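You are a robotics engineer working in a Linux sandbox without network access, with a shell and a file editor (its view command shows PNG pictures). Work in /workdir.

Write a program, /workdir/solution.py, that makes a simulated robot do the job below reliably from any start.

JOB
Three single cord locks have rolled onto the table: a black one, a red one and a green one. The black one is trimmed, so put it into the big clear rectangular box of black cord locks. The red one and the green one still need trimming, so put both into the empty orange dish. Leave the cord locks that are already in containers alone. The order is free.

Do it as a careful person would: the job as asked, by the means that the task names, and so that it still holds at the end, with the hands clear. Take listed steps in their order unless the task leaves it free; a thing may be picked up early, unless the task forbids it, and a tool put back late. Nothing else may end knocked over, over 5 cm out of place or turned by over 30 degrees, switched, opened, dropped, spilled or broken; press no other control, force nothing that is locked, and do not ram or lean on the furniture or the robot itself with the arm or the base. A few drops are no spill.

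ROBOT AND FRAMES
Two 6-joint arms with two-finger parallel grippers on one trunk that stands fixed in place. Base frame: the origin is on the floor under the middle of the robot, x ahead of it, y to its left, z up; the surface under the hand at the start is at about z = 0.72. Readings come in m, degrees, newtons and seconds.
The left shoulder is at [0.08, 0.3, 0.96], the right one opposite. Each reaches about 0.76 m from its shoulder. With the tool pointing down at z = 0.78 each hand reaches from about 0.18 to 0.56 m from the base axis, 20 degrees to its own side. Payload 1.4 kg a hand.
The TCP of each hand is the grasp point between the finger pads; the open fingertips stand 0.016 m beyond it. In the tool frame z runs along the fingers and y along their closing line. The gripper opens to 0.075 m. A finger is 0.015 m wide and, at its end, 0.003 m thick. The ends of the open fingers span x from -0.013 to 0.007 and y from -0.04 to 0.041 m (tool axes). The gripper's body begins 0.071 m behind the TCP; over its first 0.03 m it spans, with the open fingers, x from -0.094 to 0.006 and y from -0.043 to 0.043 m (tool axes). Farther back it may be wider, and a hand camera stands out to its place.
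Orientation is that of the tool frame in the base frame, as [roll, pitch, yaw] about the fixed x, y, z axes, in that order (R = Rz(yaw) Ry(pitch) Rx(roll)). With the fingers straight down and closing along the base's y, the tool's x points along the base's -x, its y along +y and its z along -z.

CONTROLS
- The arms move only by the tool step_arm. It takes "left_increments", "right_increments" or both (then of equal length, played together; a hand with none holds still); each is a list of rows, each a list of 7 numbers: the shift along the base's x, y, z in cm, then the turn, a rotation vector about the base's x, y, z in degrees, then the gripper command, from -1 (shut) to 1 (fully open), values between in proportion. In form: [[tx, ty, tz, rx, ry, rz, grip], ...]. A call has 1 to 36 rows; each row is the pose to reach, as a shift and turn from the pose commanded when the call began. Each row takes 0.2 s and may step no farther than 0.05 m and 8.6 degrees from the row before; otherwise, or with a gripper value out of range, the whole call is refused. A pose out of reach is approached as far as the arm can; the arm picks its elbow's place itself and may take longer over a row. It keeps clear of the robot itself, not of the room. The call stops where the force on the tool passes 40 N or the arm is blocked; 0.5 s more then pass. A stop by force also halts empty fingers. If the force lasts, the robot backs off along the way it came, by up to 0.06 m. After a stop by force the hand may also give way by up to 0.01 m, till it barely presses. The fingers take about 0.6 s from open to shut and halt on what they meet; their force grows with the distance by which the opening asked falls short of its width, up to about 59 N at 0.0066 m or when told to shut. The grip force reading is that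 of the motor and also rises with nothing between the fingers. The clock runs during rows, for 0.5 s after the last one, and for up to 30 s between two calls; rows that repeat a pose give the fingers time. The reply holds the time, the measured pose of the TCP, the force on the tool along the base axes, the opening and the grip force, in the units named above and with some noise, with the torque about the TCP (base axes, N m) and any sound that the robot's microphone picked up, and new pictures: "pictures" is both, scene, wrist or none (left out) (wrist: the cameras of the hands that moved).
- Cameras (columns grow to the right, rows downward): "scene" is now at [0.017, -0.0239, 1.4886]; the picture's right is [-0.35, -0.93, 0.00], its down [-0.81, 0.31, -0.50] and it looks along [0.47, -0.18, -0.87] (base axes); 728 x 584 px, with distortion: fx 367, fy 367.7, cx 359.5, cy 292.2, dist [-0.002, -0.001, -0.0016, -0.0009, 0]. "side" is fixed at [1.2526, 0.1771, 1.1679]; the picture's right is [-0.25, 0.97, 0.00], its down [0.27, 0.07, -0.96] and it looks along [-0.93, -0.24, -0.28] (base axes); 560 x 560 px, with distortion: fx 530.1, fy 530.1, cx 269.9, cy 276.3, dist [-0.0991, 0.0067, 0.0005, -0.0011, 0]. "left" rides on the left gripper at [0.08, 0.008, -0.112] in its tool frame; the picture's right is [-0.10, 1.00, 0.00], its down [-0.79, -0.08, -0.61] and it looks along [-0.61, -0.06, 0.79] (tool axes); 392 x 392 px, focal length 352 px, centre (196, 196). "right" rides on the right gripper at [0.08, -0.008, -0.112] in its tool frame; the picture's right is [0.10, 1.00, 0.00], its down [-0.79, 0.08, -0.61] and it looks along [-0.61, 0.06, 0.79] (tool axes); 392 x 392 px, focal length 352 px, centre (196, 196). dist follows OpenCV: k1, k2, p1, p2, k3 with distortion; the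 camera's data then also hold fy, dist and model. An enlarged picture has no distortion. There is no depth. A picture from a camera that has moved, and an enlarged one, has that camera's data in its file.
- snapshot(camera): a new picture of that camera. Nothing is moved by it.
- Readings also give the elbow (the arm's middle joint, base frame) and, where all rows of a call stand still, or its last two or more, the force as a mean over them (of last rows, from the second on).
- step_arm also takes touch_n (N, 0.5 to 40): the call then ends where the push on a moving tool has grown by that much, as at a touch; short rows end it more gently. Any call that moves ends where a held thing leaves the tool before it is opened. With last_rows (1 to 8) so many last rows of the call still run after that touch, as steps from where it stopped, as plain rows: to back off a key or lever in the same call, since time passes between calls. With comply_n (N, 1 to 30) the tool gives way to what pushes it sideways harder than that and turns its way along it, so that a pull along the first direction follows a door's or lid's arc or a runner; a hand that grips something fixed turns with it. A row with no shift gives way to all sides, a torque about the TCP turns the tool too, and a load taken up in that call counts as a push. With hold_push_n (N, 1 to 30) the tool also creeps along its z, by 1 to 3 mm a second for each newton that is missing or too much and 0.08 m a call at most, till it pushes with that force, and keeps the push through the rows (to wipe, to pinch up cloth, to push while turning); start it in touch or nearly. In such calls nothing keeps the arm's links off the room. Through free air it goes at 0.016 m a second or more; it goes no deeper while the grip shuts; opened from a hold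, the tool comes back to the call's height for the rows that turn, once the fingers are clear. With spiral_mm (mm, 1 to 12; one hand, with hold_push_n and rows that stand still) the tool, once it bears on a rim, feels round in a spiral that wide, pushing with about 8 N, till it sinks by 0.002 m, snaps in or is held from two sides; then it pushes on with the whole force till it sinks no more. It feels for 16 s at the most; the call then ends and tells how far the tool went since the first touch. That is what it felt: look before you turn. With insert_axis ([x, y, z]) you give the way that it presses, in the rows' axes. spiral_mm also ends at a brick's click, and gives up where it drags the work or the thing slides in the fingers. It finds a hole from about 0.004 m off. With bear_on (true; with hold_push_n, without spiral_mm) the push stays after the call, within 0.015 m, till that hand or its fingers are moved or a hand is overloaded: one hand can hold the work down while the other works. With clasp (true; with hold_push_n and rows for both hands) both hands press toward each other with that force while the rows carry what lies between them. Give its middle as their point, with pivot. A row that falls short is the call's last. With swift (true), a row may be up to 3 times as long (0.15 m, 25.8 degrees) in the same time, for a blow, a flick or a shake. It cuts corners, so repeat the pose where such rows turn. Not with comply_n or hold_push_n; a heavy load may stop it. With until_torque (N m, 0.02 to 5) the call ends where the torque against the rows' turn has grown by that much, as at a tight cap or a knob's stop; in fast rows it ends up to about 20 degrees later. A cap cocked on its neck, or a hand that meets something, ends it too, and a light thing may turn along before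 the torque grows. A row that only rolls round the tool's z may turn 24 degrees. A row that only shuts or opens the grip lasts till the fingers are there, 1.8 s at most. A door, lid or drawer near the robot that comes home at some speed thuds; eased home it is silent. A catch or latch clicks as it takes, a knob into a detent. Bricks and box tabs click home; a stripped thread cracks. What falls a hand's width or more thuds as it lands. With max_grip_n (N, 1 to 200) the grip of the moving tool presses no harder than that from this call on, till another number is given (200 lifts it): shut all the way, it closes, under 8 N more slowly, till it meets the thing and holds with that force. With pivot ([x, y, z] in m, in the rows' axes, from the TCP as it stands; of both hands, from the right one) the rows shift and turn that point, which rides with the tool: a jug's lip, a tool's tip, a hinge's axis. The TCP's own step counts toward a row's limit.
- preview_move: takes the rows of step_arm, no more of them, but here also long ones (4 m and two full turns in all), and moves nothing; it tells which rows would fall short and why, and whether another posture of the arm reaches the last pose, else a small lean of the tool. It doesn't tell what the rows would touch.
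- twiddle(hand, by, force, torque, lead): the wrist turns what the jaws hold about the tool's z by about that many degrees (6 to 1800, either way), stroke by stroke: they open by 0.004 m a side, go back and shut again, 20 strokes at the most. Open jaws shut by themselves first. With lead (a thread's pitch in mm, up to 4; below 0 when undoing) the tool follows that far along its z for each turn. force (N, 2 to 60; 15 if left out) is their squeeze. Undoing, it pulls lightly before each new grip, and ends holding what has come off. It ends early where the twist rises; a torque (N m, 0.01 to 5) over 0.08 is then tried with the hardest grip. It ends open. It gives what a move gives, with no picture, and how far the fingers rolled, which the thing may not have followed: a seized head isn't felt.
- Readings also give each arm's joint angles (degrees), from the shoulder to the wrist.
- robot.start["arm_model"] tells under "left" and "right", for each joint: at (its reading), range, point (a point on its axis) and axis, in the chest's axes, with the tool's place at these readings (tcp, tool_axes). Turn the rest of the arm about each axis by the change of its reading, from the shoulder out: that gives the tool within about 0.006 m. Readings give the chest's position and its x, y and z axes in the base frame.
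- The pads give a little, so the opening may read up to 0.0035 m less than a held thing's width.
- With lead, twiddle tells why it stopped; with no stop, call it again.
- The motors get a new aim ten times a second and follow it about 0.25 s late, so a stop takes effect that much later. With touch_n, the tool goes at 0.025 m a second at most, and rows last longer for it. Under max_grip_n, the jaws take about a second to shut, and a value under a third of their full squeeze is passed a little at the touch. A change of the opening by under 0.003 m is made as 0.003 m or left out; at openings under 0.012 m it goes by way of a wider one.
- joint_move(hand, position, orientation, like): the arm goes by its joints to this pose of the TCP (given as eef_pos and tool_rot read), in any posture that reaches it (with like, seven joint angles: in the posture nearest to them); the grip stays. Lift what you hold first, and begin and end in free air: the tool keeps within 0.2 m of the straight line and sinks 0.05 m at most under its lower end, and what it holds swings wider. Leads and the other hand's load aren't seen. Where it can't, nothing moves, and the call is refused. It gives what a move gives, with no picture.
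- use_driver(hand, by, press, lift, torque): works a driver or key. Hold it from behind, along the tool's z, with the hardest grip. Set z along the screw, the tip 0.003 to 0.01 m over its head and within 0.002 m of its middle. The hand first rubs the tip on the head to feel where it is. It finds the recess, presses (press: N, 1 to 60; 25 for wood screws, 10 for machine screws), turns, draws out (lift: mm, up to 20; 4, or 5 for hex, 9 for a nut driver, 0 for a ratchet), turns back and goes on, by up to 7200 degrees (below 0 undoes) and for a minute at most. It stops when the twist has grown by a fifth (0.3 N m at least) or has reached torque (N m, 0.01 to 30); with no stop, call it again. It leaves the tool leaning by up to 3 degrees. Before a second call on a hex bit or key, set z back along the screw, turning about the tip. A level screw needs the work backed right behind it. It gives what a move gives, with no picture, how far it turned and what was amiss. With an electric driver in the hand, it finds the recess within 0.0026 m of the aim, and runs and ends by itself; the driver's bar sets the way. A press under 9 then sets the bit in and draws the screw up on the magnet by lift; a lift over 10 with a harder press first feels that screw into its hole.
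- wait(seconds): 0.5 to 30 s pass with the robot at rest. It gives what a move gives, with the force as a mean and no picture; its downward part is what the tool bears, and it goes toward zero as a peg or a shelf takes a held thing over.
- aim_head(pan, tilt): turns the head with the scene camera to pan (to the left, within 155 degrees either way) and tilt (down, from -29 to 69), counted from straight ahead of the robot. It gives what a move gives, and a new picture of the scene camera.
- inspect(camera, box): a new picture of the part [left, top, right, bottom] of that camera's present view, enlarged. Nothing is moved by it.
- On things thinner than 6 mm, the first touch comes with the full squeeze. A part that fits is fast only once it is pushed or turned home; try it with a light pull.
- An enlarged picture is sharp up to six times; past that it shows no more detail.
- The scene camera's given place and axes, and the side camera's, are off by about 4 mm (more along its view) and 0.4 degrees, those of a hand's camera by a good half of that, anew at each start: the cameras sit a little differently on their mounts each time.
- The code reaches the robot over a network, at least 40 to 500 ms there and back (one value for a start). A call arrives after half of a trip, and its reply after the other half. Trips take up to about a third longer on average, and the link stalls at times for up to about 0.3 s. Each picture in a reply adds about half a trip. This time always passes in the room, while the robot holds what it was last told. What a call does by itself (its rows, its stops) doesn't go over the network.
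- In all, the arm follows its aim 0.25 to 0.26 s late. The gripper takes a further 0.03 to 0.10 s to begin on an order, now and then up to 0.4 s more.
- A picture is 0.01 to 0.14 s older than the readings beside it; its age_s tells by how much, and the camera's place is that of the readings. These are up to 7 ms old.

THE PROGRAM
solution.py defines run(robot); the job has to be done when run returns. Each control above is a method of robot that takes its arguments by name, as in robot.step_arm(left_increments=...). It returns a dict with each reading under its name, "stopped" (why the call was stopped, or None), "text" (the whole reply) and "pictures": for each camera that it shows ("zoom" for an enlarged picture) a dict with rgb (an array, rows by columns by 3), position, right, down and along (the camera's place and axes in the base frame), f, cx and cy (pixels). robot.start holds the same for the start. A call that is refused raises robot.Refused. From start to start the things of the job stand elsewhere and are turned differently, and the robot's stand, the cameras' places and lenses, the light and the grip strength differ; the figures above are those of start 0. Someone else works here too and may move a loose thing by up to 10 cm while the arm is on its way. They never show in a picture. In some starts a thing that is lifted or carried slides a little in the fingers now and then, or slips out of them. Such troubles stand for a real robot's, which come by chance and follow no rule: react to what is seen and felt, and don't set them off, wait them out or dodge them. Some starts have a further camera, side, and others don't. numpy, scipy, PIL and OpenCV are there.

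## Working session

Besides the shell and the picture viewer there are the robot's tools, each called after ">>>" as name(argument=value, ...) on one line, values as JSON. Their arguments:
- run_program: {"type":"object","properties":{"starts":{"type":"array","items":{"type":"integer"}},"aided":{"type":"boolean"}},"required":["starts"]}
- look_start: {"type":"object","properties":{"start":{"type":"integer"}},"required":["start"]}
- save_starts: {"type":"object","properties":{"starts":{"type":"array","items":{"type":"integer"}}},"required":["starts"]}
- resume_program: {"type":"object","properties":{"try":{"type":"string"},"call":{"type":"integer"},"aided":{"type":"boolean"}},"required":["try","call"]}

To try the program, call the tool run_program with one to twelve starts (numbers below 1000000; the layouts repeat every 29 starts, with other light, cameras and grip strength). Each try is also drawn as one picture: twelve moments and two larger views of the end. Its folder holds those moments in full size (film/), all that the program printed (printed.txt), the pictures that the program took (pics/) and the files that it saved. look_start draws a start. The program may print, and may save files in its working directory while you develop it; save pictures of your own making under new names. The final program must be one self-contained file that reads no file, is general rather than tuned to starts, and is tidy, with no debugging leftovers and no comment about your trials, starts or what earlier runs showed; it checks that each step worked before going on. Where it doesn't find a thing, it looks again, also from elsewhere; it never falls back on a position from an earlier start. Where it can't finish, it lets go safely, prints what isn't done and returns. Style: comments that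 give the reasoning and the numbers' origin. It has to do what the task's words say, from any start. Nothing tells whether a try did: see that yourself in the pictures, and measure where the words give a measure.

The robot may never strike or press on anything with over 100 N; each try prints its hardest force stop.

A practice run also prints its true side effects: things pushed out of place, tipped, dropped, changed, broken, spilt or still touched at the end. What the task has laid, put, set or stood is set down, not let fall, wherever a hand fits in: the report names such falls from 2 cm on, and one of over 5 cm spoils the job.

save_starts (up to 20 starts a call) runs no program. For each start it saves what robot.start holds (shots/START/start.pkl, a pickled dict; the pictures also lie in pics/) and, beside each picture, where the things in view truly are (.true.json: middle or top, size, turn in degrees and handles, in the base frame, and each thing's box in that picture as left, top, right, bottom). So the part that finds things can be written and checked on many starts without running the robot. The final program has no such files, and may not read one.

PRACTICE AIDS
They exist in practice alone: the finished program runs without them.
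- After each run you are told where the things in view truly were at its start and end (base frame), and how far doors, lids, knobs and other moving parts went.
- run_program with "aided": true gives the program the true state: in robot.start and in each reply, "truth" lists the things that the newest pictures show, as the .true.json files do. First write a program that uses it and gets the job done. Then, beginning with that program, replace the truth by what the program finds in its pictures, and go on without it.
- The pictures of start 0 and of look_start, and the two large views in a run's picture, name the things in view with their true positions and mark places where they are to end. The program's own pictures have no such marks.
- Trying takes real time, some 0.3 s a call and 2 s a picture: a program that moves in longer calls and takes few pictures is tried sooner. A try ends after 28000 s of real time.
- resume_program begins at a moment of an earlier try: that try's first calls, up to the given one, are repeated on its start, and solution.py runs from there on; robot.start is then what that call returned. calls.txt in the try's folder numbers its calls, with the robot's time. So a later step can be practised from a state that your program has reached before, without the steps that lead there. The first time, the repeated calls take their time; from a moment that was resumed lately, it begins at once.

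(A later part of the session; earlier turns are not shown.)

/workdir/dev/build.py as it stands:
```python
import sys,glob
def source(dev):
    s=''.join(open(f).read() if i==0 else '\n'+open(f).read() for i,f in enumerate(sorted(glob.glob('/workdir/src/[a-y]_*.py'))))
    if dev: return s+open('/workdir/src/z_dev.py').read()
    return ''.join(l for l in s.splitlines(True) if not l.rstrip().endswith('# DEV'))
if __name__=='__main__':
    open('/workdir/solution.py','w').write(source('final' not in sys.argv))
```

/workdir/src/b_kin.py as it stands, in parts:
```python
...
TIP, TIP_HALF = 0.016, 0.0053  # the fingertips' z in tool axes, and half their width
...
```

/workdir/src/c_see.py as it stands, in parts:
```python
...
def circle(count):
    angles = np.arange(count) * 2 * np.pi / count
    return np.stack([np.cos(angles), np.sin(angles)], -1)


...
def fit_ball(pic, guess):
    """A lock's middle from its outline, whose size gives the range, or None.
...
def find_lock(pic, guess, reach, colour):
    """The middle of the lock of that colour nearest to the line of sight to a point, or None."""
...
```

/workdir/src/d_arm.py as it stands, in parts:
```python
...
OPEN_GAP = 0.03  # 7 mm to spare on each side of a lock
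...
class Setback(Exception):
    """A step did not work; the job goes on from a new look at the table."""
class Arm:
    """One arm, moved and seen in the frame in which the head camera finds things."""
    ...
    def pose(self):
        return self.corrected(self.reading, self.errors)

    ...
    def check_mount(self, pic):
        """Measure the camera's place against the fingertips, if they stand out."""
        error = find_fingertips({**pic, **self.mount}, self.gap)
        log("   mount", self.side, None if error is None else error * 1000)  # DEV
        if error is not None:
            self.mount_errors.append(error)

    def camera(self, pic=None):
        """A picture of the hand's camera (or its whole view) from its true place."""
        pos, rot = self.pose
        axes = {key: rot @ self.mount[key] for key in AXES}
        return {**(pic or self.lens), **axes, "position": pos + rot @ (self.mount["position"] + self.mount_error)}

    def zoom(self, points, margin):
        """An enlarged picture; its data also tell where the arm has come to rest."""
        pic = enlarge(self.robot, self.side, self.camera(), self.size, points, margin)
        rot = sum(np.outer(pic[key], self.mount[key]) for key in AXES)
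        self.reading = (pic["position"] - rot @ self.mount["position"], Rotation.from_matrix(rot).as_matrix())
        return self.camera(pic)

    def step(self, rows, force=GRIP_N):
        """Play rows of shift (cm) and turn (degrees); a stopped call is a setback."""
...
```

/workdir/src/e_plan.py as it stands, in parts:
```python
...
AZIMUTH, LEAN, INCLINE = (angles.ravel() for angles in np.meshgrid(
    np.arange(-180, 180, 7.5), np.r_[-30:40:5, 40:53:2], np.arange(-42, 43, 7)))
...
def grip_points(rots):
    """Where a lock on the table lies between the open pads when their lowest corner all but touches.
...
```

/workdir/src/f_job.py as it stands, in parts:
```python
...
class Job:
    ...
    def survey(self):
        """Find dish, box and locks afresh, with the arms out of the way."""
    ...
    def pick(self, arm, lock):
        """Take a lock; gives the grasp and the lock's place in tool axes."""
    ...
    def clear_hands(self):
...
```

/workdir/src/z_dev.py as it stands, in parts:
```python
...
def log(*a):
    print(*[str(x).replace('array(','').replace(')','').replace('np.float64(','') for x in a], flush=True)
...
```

```bash
cd /workdir && cat > dev/grasps.py <<'E'
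import sys,re,glob,numpy as np
def vec(s): return np.array([float(x) for x in s.replace(',',' ').split()])
for f in sys.argv[1:]:
    L=open(f+'/out.txt').read().split('\n')
    g=None
    for i,l in enumerate(L):
        if l.startswith(' grasp') and 'az' in l:
            g=re.search(r'grasp (\w+).*spot \[(.*?)\] az (\S+) lean (\S+) incl (\S+)',l).groups()
        if l.startswith('survey'):
            locks=[(c,vec(p),float(a)) for c,p,a in re.findall(r"\('(\w+)', \[(.*?)\], ([\d.]+)",l)]
        if l.startswith('  in tool'):
            t=vec(re.search(r'in tool \[(.*?)\]',l).group(1)); gp=vec(re.search(r'grip \[(.*?)\]',l).group(1))
        if l.startswith('  miss'):
            m=l
            nx=L[i+1]
            if re.match(r'   step \w+ 6 ',nx):
                p1=vec(re.search(r'\[(.*?)\]',nx).group(1)); gap=re.search(r'gap (\S+)',nx).group(1)
                j=i
                while not re.match(r'   step (left|right)',L[j]): j-=1
                p0=vec(re.search(r'\[(.*?)\]',L[j]).group(1)); F=re.search(r'F (\[.*?\]) el (\S+)',L[j]).groups()
                sp=vec(g[1]); lk=min(locks,key=lambda k:np.linalg.norm(k[1][:2]-sp[:2]))
                rel=(lk[2]-float(g[2])+180)%360-180
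                print(f[5:],lk[0][:3],'lean',g[3],'inc',g[4],'pl %4.0f'%rel,'t',t,'m',m[7:].replace('False','').replace('True','T'),'moved',(p1-p0).round(1),'gap',gap,'Fx',F[0].split(',')[0][1:],'el',F[1], 'MISS' if float(gap)<0.009 else '')
E
python3 dev/grasps.py runs/025_start* runs/027_start* runs/029_start* | sed 's/  */ /g;s/\[ /[/g'
```

```text
027_start3 bla lean 25 inc 0 pl 167 t [-0.7 -1.6 10. ] m [0.5 -1.9 2.7] T moved [-0.1 0. -0.1] gap 0.0146 Fx 0.7 el 53.4 
027_start3 bla lean 15 inc 0 pl 166 t [2.1 1. 9.7] m [-1.6 0.4 2.3] moved [-1.2 -0.6 -2.8] gap 0.0149 Fx -10.4 el 50.0 
027_start3 gre lean 25 inc 0 pl 64 t [0.8 -0.5 13. ] m [1.0 0.5 -0.6] moved [2. 0.4 -0.6] gap 0.0146 Fx -5.2 el 33.3 
027_start3 red lean 30 inc 0 pl 14 t [1.5 -0.9 13.1] m [-0.0 -1.0 -1.3] moved [0.2 -0.2 -3. ] gap 0.0146 Fx 5.5 el 58.9 
027_start4 red lean 5 inc 0 pl 13 t [0.6 -2.4 11.3] m [0.5 -2.3 -0.2] moved [0.4 0.4 -2. ] gap 0.015 Fx -0.2 el 56.5 
027_start4 gre lean 5 inc 0 pl -17 t [0.3 -0.4 9.7] m [-0.4 -0.3 1.0] moved [-0.3 -0.6 -1.2] gap 0.0146 Fx -6.5 el 65.3 
027_start4 bla lean 42 inc 0 pl -160 t [1.7 -0.9 11.2] m [-0.9 -0.8 0.6] moved [0.4 -0.2 -0.5] gap 0.0146 Fx -8.3 el 35.0 
027_start4 bla lean 20 inc 0 pl 178 t [-1.1 -0.9 8.6] m [1.4 0.0 3.8] moved [0.4 0. 0.1] gap 0.015 Fx -4.5 el 58.0 
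027_start6 gre lean 0 inc 0 pl 16 t [-0.2 1.8 10.5] m [0.8 1.7 -0.1] moved [-0.3 -0.4 -0.1] gap 0.0148 Fx 0.1 el 97.3 
027_start6 red lean 20 inc 0 pl 18 t [2.2 1.8 12.4] m [-1.7 1.2 -0.9] moved [-0.2 0. -0.3] gap 0.0141 Fx 3.6 el 51.6 
027_start6 red lean 25 inc 0 pl 18 t [1.9 0.6 12. ] m [-0.9 0.1 -0.5] moved [-1.2 -0.4 -3. ] gap 0.0148 Fx -0.4 el 57.9 
027_start6 red lean -10 inc 0 pl -164 t [-3.2 -0.1 10.3] m [-1.5 -2.4 0.4] moved [-1. 0.5 0.6] gap 0.0144 Fx 3.5 el 45.9 
027_start6 bla lean 44 inc 0 pl -49 t [0.6 0.2 11.6] m [0.3 -0.1 0.8] moved [2.6 -0.2 -0.7] gap 0.0144 Fx -13.6 el 46.8 
027_start6 bla lean 20 inc 0 pl -173 t [0.4 -0.6 8.8] m [0.1 -0.7 2.9] moved [0.1 0.1 -0.7] gap 0.0148 Fx -2.0 el 62.6 
027_start7 gre lean 5 inc 0 pl 172 t [1.5 1.3 7.4] m [0.4 1.8 3.9] moved [-0.3 0.3 -1.4] gap 0.0152 Fx -9.5 el 62.2 
027_start7 red lean 40 inc 0 pl 165 t [-0.3 0.6 11.6] m [1.1 -0.4 1.8] moved [2.2 0.8 0.5] gap 0.0148 Fx -7.9 el 54.2 
027_start7 bla lean 44 inc 0 pl -58 t [0.8 -0.5 12.3] m [-0.4 -0.6 0.2] moved [1.3 -0.5 -1.3] gap 0.0148 Fx -8.2 el 41.9 
027_start7 bla lean 10 inc 0 pl -162 t [0.5 -1.2 10.9] m [0.5 -1.1 0.1] moved [0. -0.3 -1.9] gap 0.0144 Fx -0.1 el 55.4 
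027_start7 bla lean 10 inc 0 pl -162 t [1.1 1.5 9. ] m [-1.6 0.8 2.0] moved [-1.7 1.1 -2.2] gap 0.0144 Fx -0.2 el 57.0 
027_start7 bla lean 10 inc 0 pl -166 t [0.1 -0.5 10.7] m [0.4 -0.3 0.3] moved [0.2 0.1 0. ] gap 0.0144 Fx -4.5 el 57.6 
027_start7 bla lean 10 inc 0 pl -166 t [1.1 0.1 10.2] m [-0.8 -0.3 0.7] moved [-1.3 0.6 -1.7] gap 0.0148 Fx -1.9 el 54.5 
029_start11 bla lean 0 inc 0 pl -17 t [-1.1 -1.3 9.7] m [0.6 -1.5 1.0] moved [-0.1 0.4 -0.1] gap 0.0146 Fx -0.5 el 53.2 
029_start11 bla lean 20 inc 0 pl 160 t [1.3 -0.2 9. ] m [-0.3 -1.2 2.5] moved [1.1 0. -0.6] gap 0.0148 Fx -0.8 el 86.3 
029_start11 red lean 25 inc 0 pl 14 t [0.1 0.2 12.3] m [0.4 -1.2 0.3] moved [0. 1. -1.3] gap 0.015 Fx 6.6 el 55.9 
029_start11 gre lean 30 inc 0 pl 165 t [-0.2 0.8 9.9] m [0.7 0.4 2.5] moved [-1. -1.1 -0.8] gap 0.0145 Fx 7.2 el 46.0 
029_start13 gre lean 0 inc 0 pl -16 t [-0.4 -1.1 9.8] m [-0.8 -0.7 1.1] moved [-1.3 0.8 -1.3] gap 0.0147 Fx -2.0 el 66.4 
029_start13 red lean 25 inc 0 pl 18 t [1.8 0.9 11.6] m [-1.1 0.4 -0.2] moved [1.9 0.2 0.1] gap 0.0 Fx -8.9 el 49.1 MISS
029_start13 red lean 35 inc 0 pl 20 t [1.6 -0.9 12.2] m [-0.1 -0.9 -0.5] moved [2.2 -0.2 -0.4] gap 0.0147 Fx -5.4 el 59.6 
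029_start13 bla lean 44 inc 0 pl 79 t [0.3 -0.7 11.4] m [0.1 -0.8 1.2] moved [2.3 0.4 1. ] gap 0.017 Fx -6.0 el 54.0 
029_start13 bla lean 44 inc 0 pl -10 t [2. -0.1 12.6] m [0.0 -0.1 -0.8] moved [1.3 0.4 0.5] gap 0.0145 Fx -0.3 el 119.5 
029_start7 gre lean 5 inc 0 pl 172 t [1.9 -0.3 9.2] m [-0.9 1.0 2.2] moved [1.3 -0.6 -1. ] gap 0.0152 Fx -10.5 el 63.8 
029_start7 red lean 40 inc 0 pl 165 t [-0. 1.5 11.6] m [1.6 0.4 1.5] moved [0.9 -0.1 0.3] gap 0.0148 Fx -3.5 el 54.1 
029_start7 bla lean 44 inc 0 pl -58 t [0.6 -2.1 10.4] m [-2.2 0.3 1.7] moved [-0.1 -0.4 -0.3] gap 0.0144 Fx 6.8 el 40.7 
029_start7 bla lean 30 inc 0 pl -166 t [2.1 0.7 10.7] m [-1.5 -0.3 0.8] moved [-0.1 -0.5 -2.4] gap 0.0148 Fx 1.8 el 52.9 
029_start8 gre lean 0 inc 0 pl -166 t [-0.5 1.5 8.4] m [-0.2 1.4 2.5] moved [1.5 0. -0.1] gap 0.0147 Fx -5.7 el 70.9 
029_start8 bla lean 15 inc 0 pl 160 t [0.2 2.5 9.5] m [2.2 1.0 2.2] moved [0.3 0.9 -1.7] gap 0.0147 Fx -4.3 el 50.2 
029_start8 red lean -20 inc 0 pl 142 t [-1.8 0.5 11.7] m [-0.4 0.8 -0.2] moved [3.4 -1.9 1.8] gap 0.0 Fx -10.7 el 66.4 MISS
029_start8 red lean 44 inc 0 pl -30 t [-1.6 1.1 12.3] m [0.8 -2.5 1.9] moved [2.9 0.5 0.2] gap 0.0006 Fx -6.6 el 63.8 MISS
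029_start8 red lean -25 inc 0 pl 150 t [-0.9 -0.7 10.5] m [0.8 0.2 1.4] moved [1.2 -1.4 0. ] gap 0.0147 Fx -4.6 el 63.3 
```

```bash
cd /workdir && awk '{print}' runs/029_start13/calls.txt | sed -n 56,84p | tr '\n' ';'; echo; ls runs/029_start13/pics | grep png | sed -n 20,45p | tr '\n' ' '; echo; awk '{print}' runs/029_start8/calls.txt | sed -n 130,190p | awk '{printf "%s:%s ",$1,substr($4,1,1)}'
```

```text
56 94.0 s inspect;57 97.6 s step_arm;58 101.7 s step_arm;59 105.2 s step_arm;60 105.6 s inspect;61 106.6 s inspect;62 109.0 s step_arm;63 109.5 s inspect;64 110.2 s inspect;65 111.8 s step_arm;66 112.2 s inspect;67 113.0 s inspect;68 114.6 s step_arm;69 115.7 s step_arm;70 116.9 s step_arm;71 118.0 s step_arm;72 119.2 s step_arm;73 119.6 s inspect;74 120.3 s inspect;75 124.6 s step_arm;76 126.9 s step_arm;77 131.6 s step_arm;78 135.5 s step_arm;79 135.9 s inspect;80 138.2 s inspect;81 139.2 s inspect;82 140.1 s inspect;83 141.7 s inspect;84 142.8 s inspect;
037_zoom.png 043_zoom.png 066_zoom.png 067_zoom.png 068_zoom.png 069_zoom.png 071_zoom.png 076_zoom.png 077_zoom.png 080_zoom.png 081_zoom.png 083_zoom.png 084_zoom.png 091_zoom.png 092_zoom.png 099_zoom.png 100_zoom.png 101_zoom.png 103_zoom.png 104_zoom.png 105_zoom.png 110_zoom.png 111_zoom.png 113_zoom.png 115_zoom.png 118_zoom.png 
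130:i 131:s 132:s 133:s 134:i 135:i 136:s 137:s 138:s 139:s 140:i 141:i 142:s 143:i 144:i 145:s 146:s 147:s 148:s 149:i 150:i 151:i 152:i 153:s 154:s 155:s 156:i 157:i 158:s 159:i 160:i 161:s 162:s 163:s 164:i 165:i 166:s 167:s 168:s 169:s 170:i 171:i 172:s 173:s 174:s 175:s 176:s 177:s 178:s 179:s 180:s 181:i 182:i 183:s 184:s 185:s 186:s 187:i 188:i 189:i 190:i 
```

```bash
cd /workdir && cat > dev/pics.py <<'E'
import sys,json,glob,numpy as np
for f in sorted(glob.glob(sys.argv[1]+'/pics/*zoom.json')):
    d=json.load(open(f)); p=np.array(d['position'])
    if p[2]<1.3: print(f[-13:-10],(p*1000).round().astype(int).tolist(),int(d['f']),end=' | ')
E
python3 dev/pics.py runs/029_start13 | cut -c1-900; echo; python3 dev/pics.py runs/029_start8 | cut -c600-2000
```

```text
016 [466, 312, 921] 558 | 020 [476, 311, 870] 878 | 022 [476, 311, 870] 2261 | 024 [476, 311, 867] 938 | 025 [476, 311, 867] 2225 | 034 [477, 310, 853] 907 | 035 [477, 310, 853] 1999 | 076 [492, 193, 870] 545 | 080 [514, 206, 830] 841 | 081 [514, 206, 830] 2189 | 083 [513, 205, 824] 932 | 084 [513, 205, 824] 2155 | 091 [515, 206, 808] 895 | 092 [515, 206, 808] 1999 | 110 [493, 289, 846] 545 | 113 [531, 292, 809] 802 | 115 [531, 292, 809] 2155 | 118 [530, 292, 803] 932 | 119 [530, 292, 803] 2122 | 124 [530, 292, 787] 907 | 125 [530, 292, 787] 2028 | 159 [521, 238, 818] 543 | 163 [566, 224, 788] 762 | 164 [566, 224, 788] 2122 | 168 [565, 223, 776] 919 | 169 [565, 223, 776] 2059 | 173 [564, 224, 764] 907 | 174 [564, 224, 764] 2028 | 203 [331, -199, 812] 558 | 207 [374, -160, 791] 797 | 208 [374, -160, 791] 2261 | 212 [373, -160, 780] 978 | 213 [373, -160, 780] 2225 | 218 [372, -161, 766] 96

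174 [524, 80, 887] 2090 | 188 [571, 279, 820] 567 | 191 [565, 231, 792] 737 | 192 [565, 231, 792] 2225 | 196 [566, 231, 782] 951 | 197 [566, 231, 782] 2155 | 203 [562, 233, 766] 938 | 204 [562, 233, 766] 2122 | 214 [564, 234, 767] 938 | 215 [564, 233, 767] 2155 | 229 [537, 97, 952] 567 | 232 [529, 68, 919] 951 | 233 [529, 68, 919] 2508 | 238 [529, 67, 905] 978 | 239 [529, 67, 905] 2338 | 243 [529, 67, 889] 944 | 244 [529, 67, 889] 2090 | 
```

```bash
cd /workdir && python3 dev/pics.py runs/029_start8 | tr '|' '\n' | sed -n 18,26p | tr '\n' '|'; python3 -c "
from PIL import Image
fs=['029_start13/pics/091','029_start13/pics/124','029_start8/pics/173','029_start8/pics/214']
ims=[Image.open('runs/%s_zoom.png'%f).convert('RGB') for f in fs]
print([i.size for i in ims])
W=Image.new('RGB',(1300,1300))
for k,i in enumerate(ims):
    s=650/max(i.size); W.paste(i.resize((int(i.size[0]*s),int(i.size[1]*s)),Image.LANCZOS),((k%2)*650,(k//2)*650))
W.save('/tmp/m.png')"
```

```text
 159 [525, 81, 917] 2508 | 163 [524, 80, 900] 964 | 164 [524, 80, 900] 2299 | 169 [525, 80, 890] 938 | 171 [525, 80, 890] 2122 | 173 [524, 80, 887] 932 | 174 [524, 80, 887] 2090 | 188 [571, 279, 820] 567 | 191 [565, 231, 792] 737 |[(392, 392), (392, 392), (392, 392), (392, 392)]
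```

View /tmp/m.png

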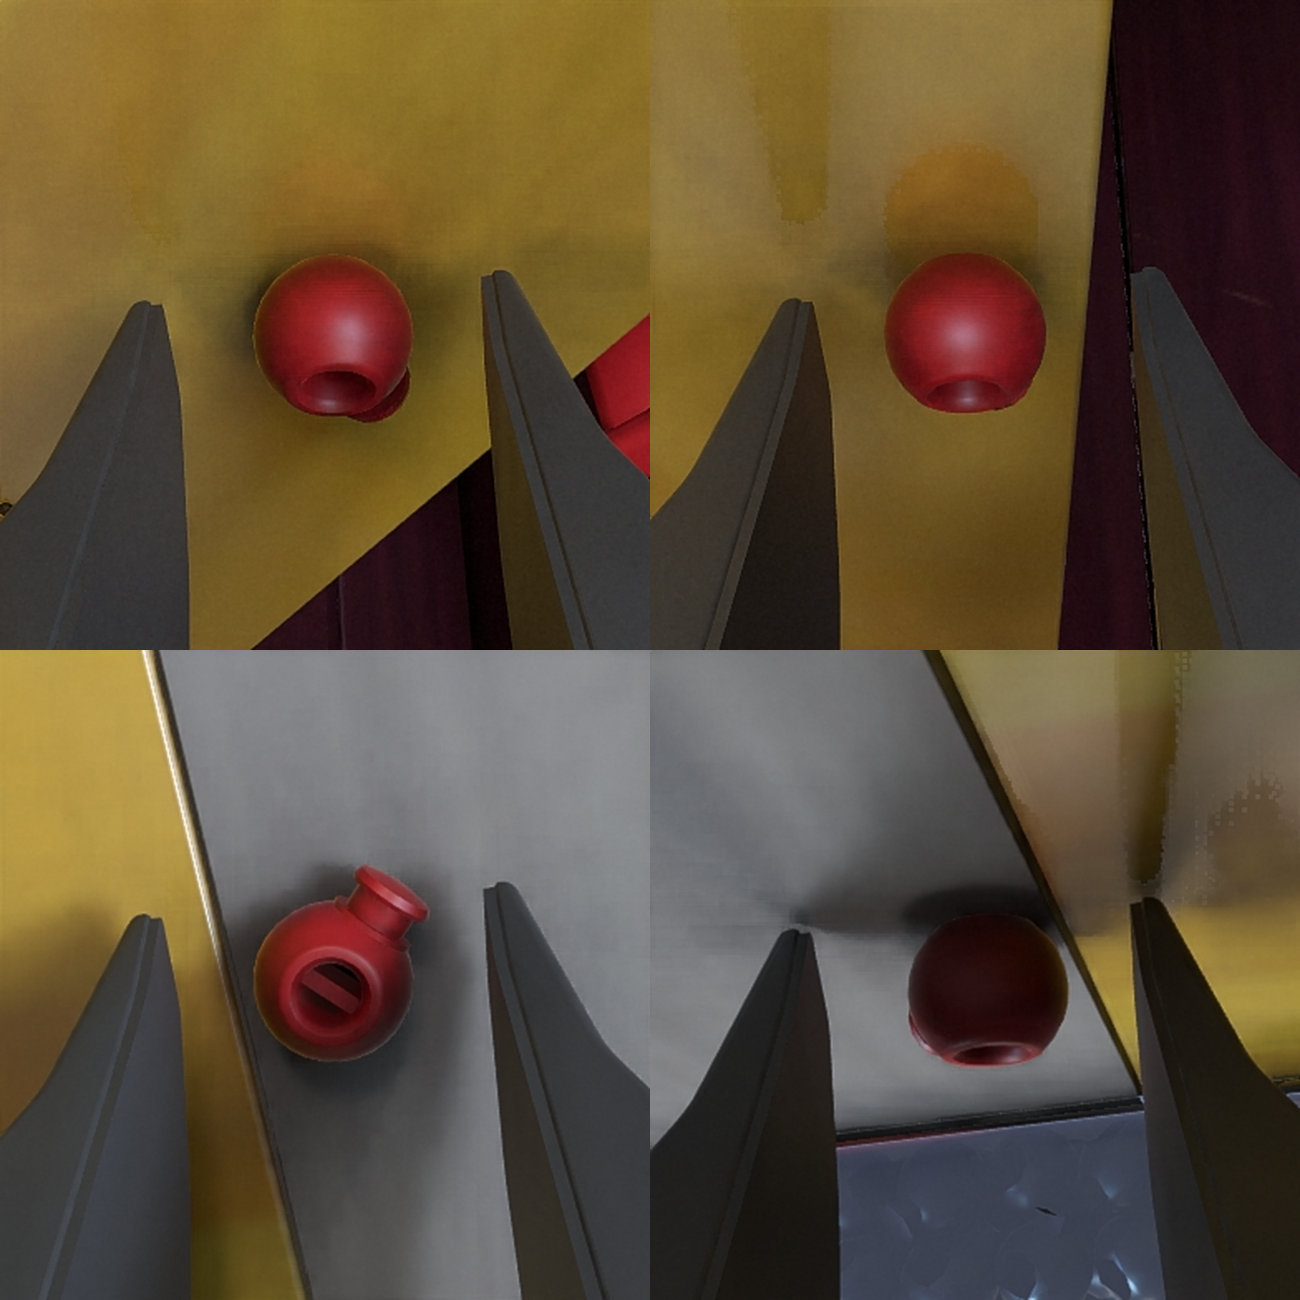

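```bash
cd /workdir && cat dev/xb.sh; mkdir -p exp; cat > exp/depth.py <<'E'

def _run(robot):
    arm = Arm(robot, 'left')
    arm.grip = OPEN_GAP / 0.0375 - 1
    arm.errors = np.r_[np.radians([0.1, -0.5, 0.3, -1.2, -1.5, -1.3]), -0.0046, 0.0032, -0.0002]
    arm.lead = np.radians([0.25, -0.6, 0.1, 0.05, 0.05, 0.05])
    t = np.array([0.0018, 0.0009, 0.0116])
    def look():
        nonlocal t
        pos, rot = arm.pose
        ex = pos + rot @ t
        tips = pos + np.array([[0, -arm.gap / 2, TIP], [0, arm.gap / 2, TIP]]) @ rot.T
        pic = arm.zoom(np.vstack([tips, ex + 0.012 * circle(8) @ rot.T[:2]]), 0.016)
        arm.check_mount(pic)
        f = find_lock(arm.camera(pic), ex, 0.012, 'red')
        f = fit_ball(arm.zoom(f[None], 0.014), f)
        pos, rot = arm.pose
        t = (f - pos) @ rot
        log('LOOK', arm.reading[0] * 1000, 't', t * 1000, 'miss', rot @ (t - grip_points(rot)) * 1000, 'ball', f * 1000)
    look(); look()
    for i in range(7):
        arm.step([[0, 0, -0.15, 0, 0, 0]] * 2)
        look()
E
dev/xb.sh exp/depth.py
```

```text
#!/bin/bash
# build with an experiment
cd /workdir; python3 dev/build.py; python3 - $1 <<'P'
import sys
s=open('/workdir/solution.py').read()
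s=s.replace('ROUNDS = 8\n','ROUNDS = 8\n'+open(sys.argv[1]).read())
open('/workdir/solution.py','w').write(s)
compile(s,'x','exec')
P
```

>>> resume_program(try="029_start13", call=74, aided=true)

```text
start 13: the program ran to its end; ended at 121 s after 0 calls; force stops 0; side effects: none; picture: runs/030_start13/film.png
truly, at the start (base frame, m): cord lock middle [0.703, 0.184, 0.726], turned 64.0 degrees; storage box middle [0.704, -0.067, 0.788], turned 108.0 degrees; cord lock middle [0.629, 0.266, 0.726], turned 51.0 degrees; plastic dish middle [0.394, 0.056, 0.739], turned 180.0 degrees; cord lock middle [0.508, 0.24, 0.726], turned -76.0 degrees; green cord lock plunger middle [0.51, 0.233, 0.726], slid to -0.0 (shut 0.0, open 0.003); red cord lock plunger middle [0.634, 0.272, 0.726], slid to -0.0 (shut 0.0, open 0.003); kitchen scale tare button middle [0.509, -0.57, 0.739], slid to -0.0 (shut 0.0, open 0.002); kitchen scale middle [0.595, -0.515, 0.729], turned -90.0 degrees; power lead middle [0.451, 0.361, 0.547]; record key middle [0.512, 0.367, 0.561], slid to -0.0 (shut 0.0, open 0.001); power bank plug middle [0.377, 0.406, 0.548], turned 136.0 degrees; black cord lock plunger middle [0.706, 0.191, 0.726], slid to -0.0 (shut 0.0, open 0.003); carrying loop middle [0.44, 0.4, 0.535]; recorder plug middle [0.543, 0.34, 0.55], turned 156.0 degrees; recorder fan middle [0.54, 0.384, 0.553], turned to 0.0 degrees (shut 0.0, open 360.0)
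truly, at the end (base frame, m): cord lock middle [0.703, 0.184, 0.726], turned 64.0 degrees; storage box middle [0.704, -0.067, 0.788], turned 108.0 degrees; cord lock middle [0.629, 0.266, 0.726], turned 51.0 degrees; plastic dish middle [0.394, 0.056, 0.739], turned 180.0 degrees; cord lock middle [0.395, 0.079, 0.73], turned -105.0 degrees; red cord lock plunger middle [0.634, 0.272, 0.726], slid to -0.0 (shut 0.0, open 0.003); black cord lock plunger middle [0.706, 0.191, 0.726], slid to -0.0 (shut 0.0, open 0.003); recorder plug middle [0.543, 0.34, 0.55], turned 156.0 degrees; record key middle [0.512, 0.367, 0.561], slid to -0.0 (shut 0.0, open 0.001); recorder fan middle [0.54, 0.384, 0.553], turned to 0.0 degrees (shut 0.0, open 360.0); data recorder middle [0.548, 0.383, 0.54], turned 156.0 degrees; kitchen scale tare button middle [0.509, -0.57, 0.739], slid to -0.0 (shut 0.0, open 0.002); power lead middle [0.451, 0.361, 0.547]; green cord lock plunger middle [0.393, 0.072, 0.73], slid to -0.0 (shut 0.0, open 0.003); carrying loop middle [0.44, 0.4, 0.535]; camera lead middle [0.573, 0.454, 0.506]
truly, parts that move: green cord lock plunger slides from 0 (shut) to 3 (open) mm: -0 at the start, -0 to -0 on the way, -0 at the end; red cord lock plunger slides from 0 (shut) to 3 (open) mm: -0 at the start, -0 to -0 on the way, -0 at the end; kitchen scale tare button slides from 0 (shut) to 2 (open) mm: -0 at the start, -0 to -0 on the way, -0 at the end; record key slides from 0 (shut) to 1 (open) mm: -0 at the start, -0 to -0 on the way, -0 at the end; black cord lock plunger slides from 0 (shut) to 3 (open) mm: -0 at the start, -0 to -0 on the way, -0 at the end; recorder fan turns from 0 (shut) to 360 (open) degrees: 0 at the start, 0 to 0 on the way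, 0 at the end
Traceback (most recent call last):
```

```bash
cd /workdir && tail -8 runs/030_start13/out.txt; grep -n "Arm(" exp/*.py dev/*.py | head; ls exp
```

```text
    _run(robot)
    ~~~~^^^^^^^
  File "solution.py", line 1271, in _run
    arm = Arm(robot, 'left')
  File "solution.py", line 487, in __init__
    pic, (pos, rot) = robot.start["pictures"][side], self.reading
                      ~~~~~~~~~~~~~~~~~~~~~~~^^^^^^
KeyError: 'left'
exp/depth.py:3:    arm = Arm(robot, 'left')
dev/e1.py:5:    A=Arm(robot,'left')
dev/e2.py:7:    A=Arm(robot,'left'); B=Arm(robot,'right')
dev/e3.py:12:    A=Arm(robot,'left'); B=Arm(robot,'right')
dev/x_body.py:5:        arm=Arm(robot,side); p0,R0=arm.reading
depth.py
```

```bash
cd /workdir && cat > exp/pre.py <<'E'

class Proxy:
    def __init__(self, robot):
        self.r = robot
        self.start = dict(robot.wait(seconds=0.5))
        self.start['pictures'] = {s: robot.snapshot(camera=s)['pictures'][s] for s in ('left',)}
    def __getattr__(self, k):
        return getattr(self.r, k)
class Ex:
    def __init__(self, robot, errors, t, colour):
        self.arm = arm = Arm(Proxy(robot), 'left')
        arm.grip = OPEN_GAP / 0.0375 - 1
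        arm.errors = np.r_[np.radians(errors[:6]), np.array(errors[6:]) / 1000]
        arm.lead = np.radians([0.25, -0.6, 0.1, 0.05, 0.05, 0.05])
        self.t, self.colour = np.array(t) / 1000, colour
    def look(self):
        arm = self.arm
        pos, rot = arm.pose
        ex = pos + rot @ self.t
        tips = pos + np.array([[0, -arm.gap / 2, TIP], [0, arm.gap / 2, TIP]]) @ rot.T
        pic = arm.zoom(np.vstack([tips, ex + 0.012 * circle(8) @ rot.T[:2]]), 0.016)
        if arm.gap > 0.025: arm.check_mount(pic)
        f = find_lock(arm.camera(pic), ex, 0.012, self.colour)
        if f is None: return log('LOOK none')
        g = fit_ball(arm.zoom(f[None], 0.014), f)
        f = f if g is None else g
        pos, rot = arm.pose
        self.t = t = (f - pos) @ rot
        log('LOOK', arm.reading[0] * 1000, 'gap', arm.gap, 't', t * 1000, 'miss', rot @ (t - grip_points(rot)) * 1000, 'ball', f * 1000)
E
cp exp/pre.py exp/depth.py; cat >> exp/depth.py <<'E'
def _run(robot):
    e = Ex(robot, [0.1, -0.5, 0.3, -1.2, -1.5, -1.3, -4.6, 3.2, -0.2], [1.8, 0.9, 11.6], 'red')
    e.look()
    for i in range(7):
        e.arm.step([[0, 0, -0.15, 0, 0, 0]] * 2)
        e.look()
E
dev/xb.sh exp/depth.py
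```

```text
(no output)
```

>>> resume_program(try="029_start13", call=74, aided=true)

```text
start 13: the program ran to its end; ended at 144 s after 25 calls; force stops 0; side effects: none; picture: runs/031_start13/film.png
truly, at the start (base frame, m): cord lock middle [0.703, 0.184, 0.726], turned 64.0 degrees; storage box middle [0.704, -0.067, 0.788], turned 108.0 degrees; cord lock middle [0.629, 0.266, 0.726], turned 51.0 degrees; plastic dish middle [0.394, 0.056, 0.739], turned 180.0 degrees; cord lock middle [0.508, 0.24, 0.726], turned -76.0 degrees; green cord lock plunger middle [0.51, 0.233, 0.726], slid to -0.0 (shut 0.0, open 0.003); red cord lock plunger middle [0.634, 0.272, 0.726], slid to -0.0 (shut 0.0, open 0.003); kitchen scale tare button middle [0.509, -0.57, 0.739], slid to -0.0 (shut 0.0, open 0.002); kitchen scale middle [0.595, -0.515, 0.729], turned -90.0 degrees; power lead middle [0.451, 0.361, 0.547]; record key middle [0.512, 0.367, 0.561], slid to -0.0 (shut 0.0, open 0.001); power bank plug middle [0.377, 0.406, 0.548], turned 136.0 degrees; black cord lock plunger middle [0.706, 0.191, 0.726], slid to -0.0 (shut 0.0, open 0.003); carrying loop middle [0.44, 0.4, 0.535]; recorder plug middle [0.543, 0.34, 0.55], turned 156.0 degrees; recorder fan middle [0.54, 0.384, 0.553], turned to 0.0 degrees (shut 0.0, open 360.0)
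truly, at the end (base frame, m): cord lock middle [0.703, 0.184, 0.726], turned 64.0 degrees; storage box middle [0.704, -0.067, 0.788], turned 108.0 degrees; cord lock middle [0.629, 0.266, 0.726], turned 51.0 degrees; plastic dish middle [0.394, 0.056, 0.739], turned 180.0 degrees; cord lock middle [0.395, 0.079, 0.73], turned -105.0 degrees; red cord lock plunger middle [0.634, 0.272, 0.726], slid to -0.0 (shut 0.0, open 0.003); black cord lock plunger middle [0.706, 0.191, 0.726], slid to -0.0 (shut 0.0, open 0.003); recorder plug middle [0.543, 0.34, 0.55], turned 156.0 degrees; record key middle [0.512, 0.367, 0.561], slid to -0.0 (shut 0.0, open 0.001); recorder fan middle [0.54, 0.384, 0.553], turned to 0.0 degrees (shut 0.0, open 360.0); data recorder middle [0.548, 0.383, 0.54], turned 156.0 degrees; kitchen scale tare button middle [0.509, -0.57, 0.739], slid to -0.0 (shut 0.0, open 0.002); power lead middle [0.451, 0.361, 0.547]; carrying loop middle [0.44, 0.4, 0.535]; kitchen scale middle [0.595, -0.515, 0.729], turned -90.0 degrees; power bank plug middle [0.377, 0.406, 0.548], turned 136.0 degrees
truly, parts that move: green cord lock plunger slides from 0 (shut) to 3 (open) mm: -0 at the start, -0 to -0 on the way, -0 at the end; red cord lock plunger slides from 0 (shut) to 3 (open) mm: -0 at the start, -0 to -0 on the way, -0 at the end; kitchen scale tare button slides from 0 (shut) to 2 (open) mm: -0 at the start, -0 to -0 on the way, -0 at the end; record key slides from 0 (shut) to 1 (open) mm: -0 at the start, -0 to -0 on the way, -0 at the end; black cord lock plunger slides from 0 (shut) to 3 (open) mm: -0 at the start, -0 to -0 on the way, -0 at the end; recorder fan turns from 0 (shut) to 360 (open) degrees: 0 at the start, 0 to 0 on the way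, 0 at the end
```

```bash
cd /workdir && cat runs/031_start13/out.txt | cut -c1-150
```

```text
   mount left [-1.8  1.3  0.2]
   mount left [-1.6  1.4 -0.3]
LOOK [622.9 261.1 743.5] gap 0.0305 t [ 2.3  1.0 10.8] miss [-1.9  0.1  0.4] ball [614.8 262.7 727.8]
   step left 2 [623.4 261.7 742.2] gap 0.0305 0.1 F [-9.6, 1.4, 1.5] el 48.8 
   mount left [-1.8  1.3  0.2]
LOOK [623.5 261.4 742.1] gap 0.0305 t [ 2.0  1.1 10.3] miss [-1.8  0.2  0.9] ball [615.5 263.1 727.0]
   step left 2 [623.6 261.6 742.0] gap 0.0305 0.0 F [-4.1, 0.5, 2.3] el 48.7 
   mount left [-1.8  1.3  0.2]
LOOK [623.5 261.4 741.8] gap 0.0305 t [ 2.0  1.0 10.1] miss [-1.8  0.1  1.2] ball [615.5 263.0 726.9]
   step left 2 [623.4 261.8 741.3] gap 0.0305 0.0 F [-3.0, -0.2, 1.3] el 48.7 
   mount left [-1.8  1.3  0.2]
LOOK [623.2 261.2 741.3] gap 0.0305 t [1.6 0.8 9.1] miss [-1.8 -0.1  2.1] ball [615.1 262.7 727.3]
   step left 2 [623.6 261.9 739.2] gap 0.0305 0.1 F [-7.0, 0.3, 1.8] el 48.7 
   mount left [-1.8  1.3  0.2]
LOOK [623.7 261.4 739.1] gap 0.0305 t [0.8 0.9 7.7] miss [-1.7 -0.0  3.8] ball [615.7 262.9 726.8]
   step left 2 [623.6 261.8 739.2] gap 0.0305 0.3 F [-4.6, 0.1, 2.3] el 48.7 
   mount left [-1.7  1.4 -0.2]
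LOOK [623.8 261.4 739.0] gap 0.0305 t [1.0 0.9 7.4] miss [-1.9 -0.1  4.0] ball [615.5 262.9 726.9]
   step left 2 [623.6 261.8 739.1] gap 0.0305 0.2 F [-4.6, 0.6, 3.3] el 48.7 
   mount left [-1.8  1.3  0.2]
LOOK [623.8 261.4 739.0] gap 0.0305 t [1.1 0.9 7.2] miss [-2.1 -0.2  4.1] ball [615.4 262.8 727.0]
   step left 2 [623.6 261.8 739.0] gap 0.0305 0.4 F [-5.5, -0.1, 4.0] el 48.7 
   mount left [-1.9  1.3  0.2]
LOOK [623.8 261.4 738.8] gap 0.0305 t [0.8 0.9 7.7] miss [-1.7  0.0  3.8] ball [615.7 263.0 726.5]
```

```bash
cd /workdir && python3 -c "
import json,glob
for f in glob.glob('shots/13/pics/*scene.true.json')+glob.glob('shots/13/*scene.true.json'):
    for t in json.load(open(f)) if isinstance(json.load(open(f)),list) else json.load(open(f))['things']:
        if 'lock' in str(t)[:80]: print(t)
"; ls dev; python3 -c "
from PIL import Image
import glob
fs=sorted(glob.glob('runs/031_start13/pics/*zoom.png'))
fs=[fs[0],fs[-2],fs[1],fs[-1]]
W=Image.new('RGB',(1300,1300))
for k,f in enumerate(fs):
    W.paste(Image.open(f).convert('RGB').resize((650,650),Image.LANCZOS),((k%2)*650,(k//2)*650))
print(fs)
W.save('/tmp/m.png')"
```

```text
{'name': 'cord lock', 'centre': [0.703, 0.184, 0.726], 'size': [0.016, 0.016, 0.013], 'yaw': 64.0, 'tilt': 0, 'foot_top_z': [0.72, 0.733], 'box': [330, 246, 335, 251]}
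{'name': 'cord lock', 'centre': [0.629, 0.266, 0.726], 'size': [0.016, 0.016, 0.013], 'yaw': 51.0, 'tilt': 0, 'foot_top_z': [0.72, 0.733], 'box': [299, 262, 303, 267]}
{'name': 'cord lock', 'centre': [0.508, 0.24, 0.726], 'size': [0.016, 0.016, 0.013], 'yaw': -76.0, 'tilt': 0, 'foot_top_z': [0.72, 0.733], 'box': [297, 295, 303, 301]}
{'name': 'green cord lock plunger', 'centre': [0.51, 0.233, 0.726], 'moves': 'slides', 'axis': [-0.25, 0.97, 0.0], 'now': -0.0, 'shut_open': [0.0, 0.003]}
{'name': 'red cord lock plunger', 'centre': [0.634, 0.272, 0.726], 'moves': 'slides', 'axis': [-0.63, -0.77, 0.0], 'now': -0.0, 'shut_open': [0.0, 0.003]}
{'name': 'black cord lock plunger', 'centre': [0.706, 0.191, 0.726], 'moves': 'slides', 'axis': [-0.44, -0.9, 0.0], 'now': -0.0, 'shut_open': [0.0, 0.003]}
a.png
an1.py
b.png
boxopt.py
build.py
callno.py
core0.py
ctx.sh
dz.py
e1.py
e2.py
e3.py
e4.py
e5.py
ed.py
grasps.py
hands.py
hp.py
kin.py
lg.sh
lib.py
m0.png
m1.png
m2.png
m3.png
m4.png
mm.py
mont.py
pics.py
pk.sh
summ.py
t_ball.py
t_body.py
t_box.py
t_fit.py
t_fit2.py
t_plan.py
t_polar.py
t_res.py
t_res2.py
t_res3.py
t_see.py
t_spots.py
t_z.py
x_body.py
x_pad.py
x_roll.py
x_scale.py
x_settle.py
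xb.sh
['runs/031_start13/pics/094_zoom.png', 'runs/031_start13/pics/121_zoom.png', 'runs/031_start13/pics/097_zoom.png', 'runs/031_start13/pics/122_zoom.png']
```

View /tmp/m.png

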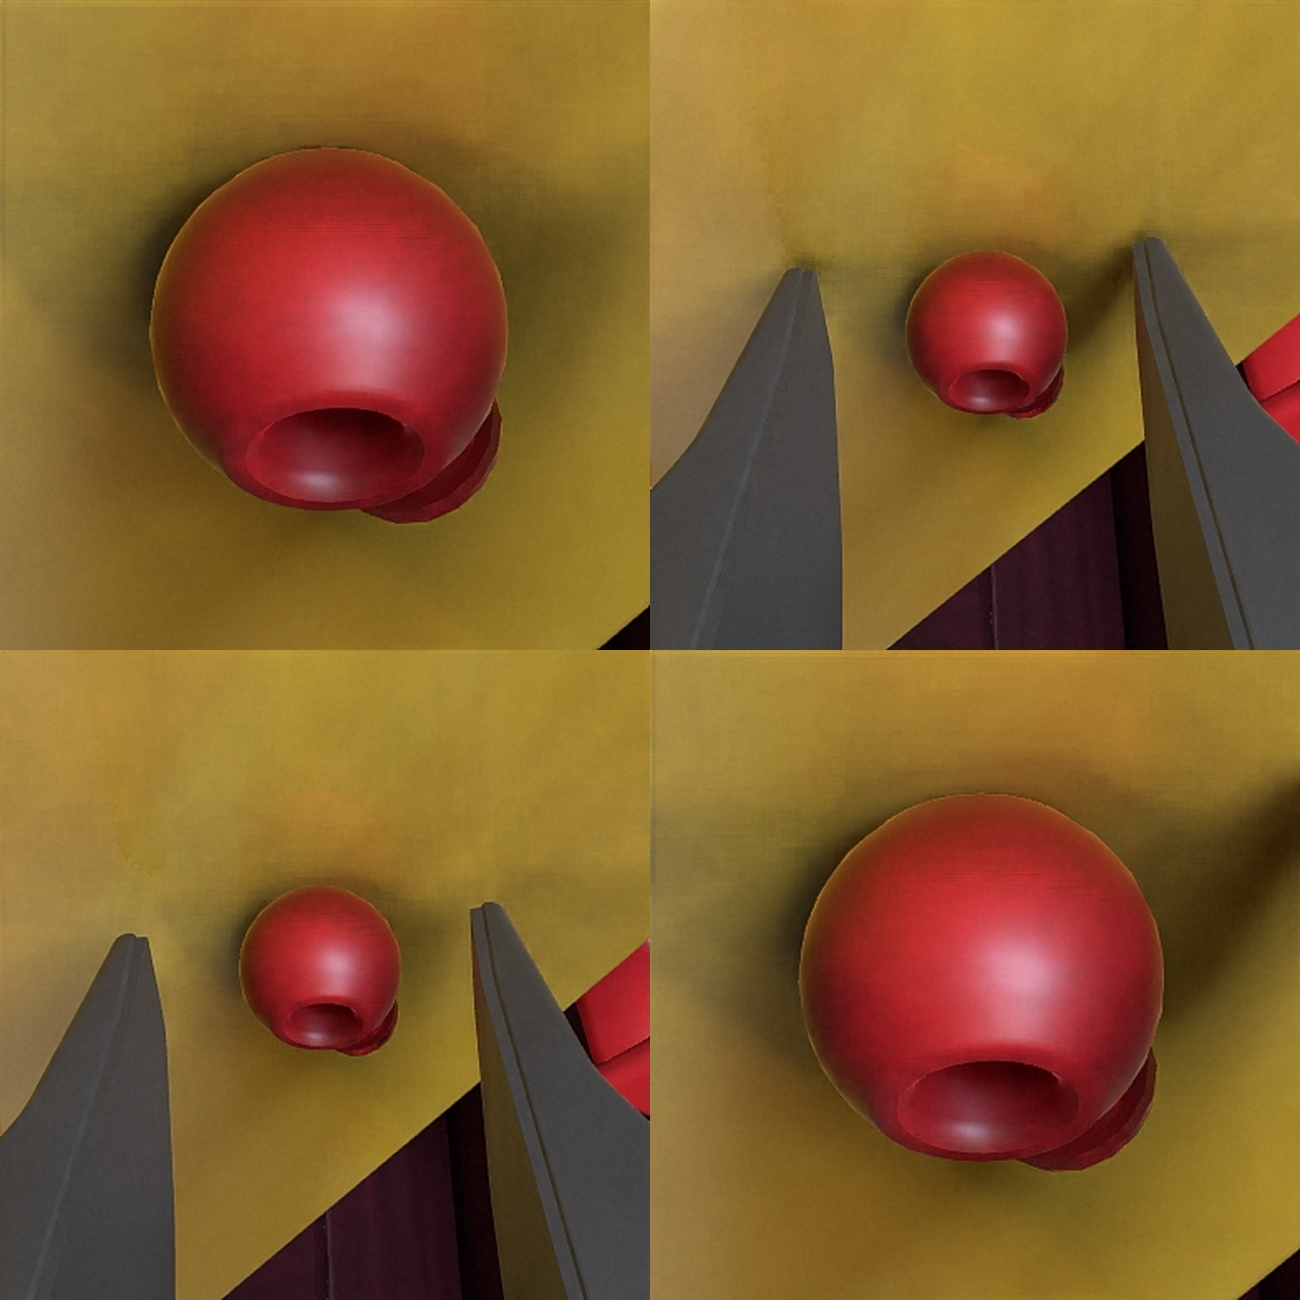

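```bash
cd /workdir && cp exp/pre.py exp/touch.py; cat >> exp/touch.py <<'E'
def _run(robot):
    global grasp_costs
    job = Job(robot)
    job.clear_hands(); job.survey()
    arm = job.arms[0]
    orig = Arm.set_gap
    def set_gap(self, gap, sink=0.0):
        if gap > 0: return orig(self, gap, sink)
        e = Ex.__new__(Ex); e.arm, e.t, e.colour = self, grip_points(self.pose[1]), lock.colour
        e.look()
        for i in range(3):
            self.step([[0, 0, -0.3, 0, 0, 0]] * 2)
            e.look()
        rot = self.pose[1]
        log('TOUCH', lock.colour, 'down', -rot[2] * 1000, 't', e.t * 1000, 'mount', self.mount_error * 1000)
        self.step([[0, 0, 1, 0, 0, 0], [0, 0, 3, 0, 0, 0]])
        raise Setback('x')
    Arm.set_gap = set_gap
    locks = sorted(job.room.locks, key=lambda l: l.pos[0])
    for lock, lean in ((locks[0], 0), (locks[0], -20), (locks[0], 20), (locks[0], 44), (locks[1], 44), (locks[1], 20)):
        grasp_costs = lambda: np.where((INCLINE == 0) & (LEAN == lean), 0.0, np.inf)
        try: job.pick(arm, lock)
        except Setback as s: log('sb', s)
E
dev/xb.sh exp/touch.py
```

```text
(no output)
```

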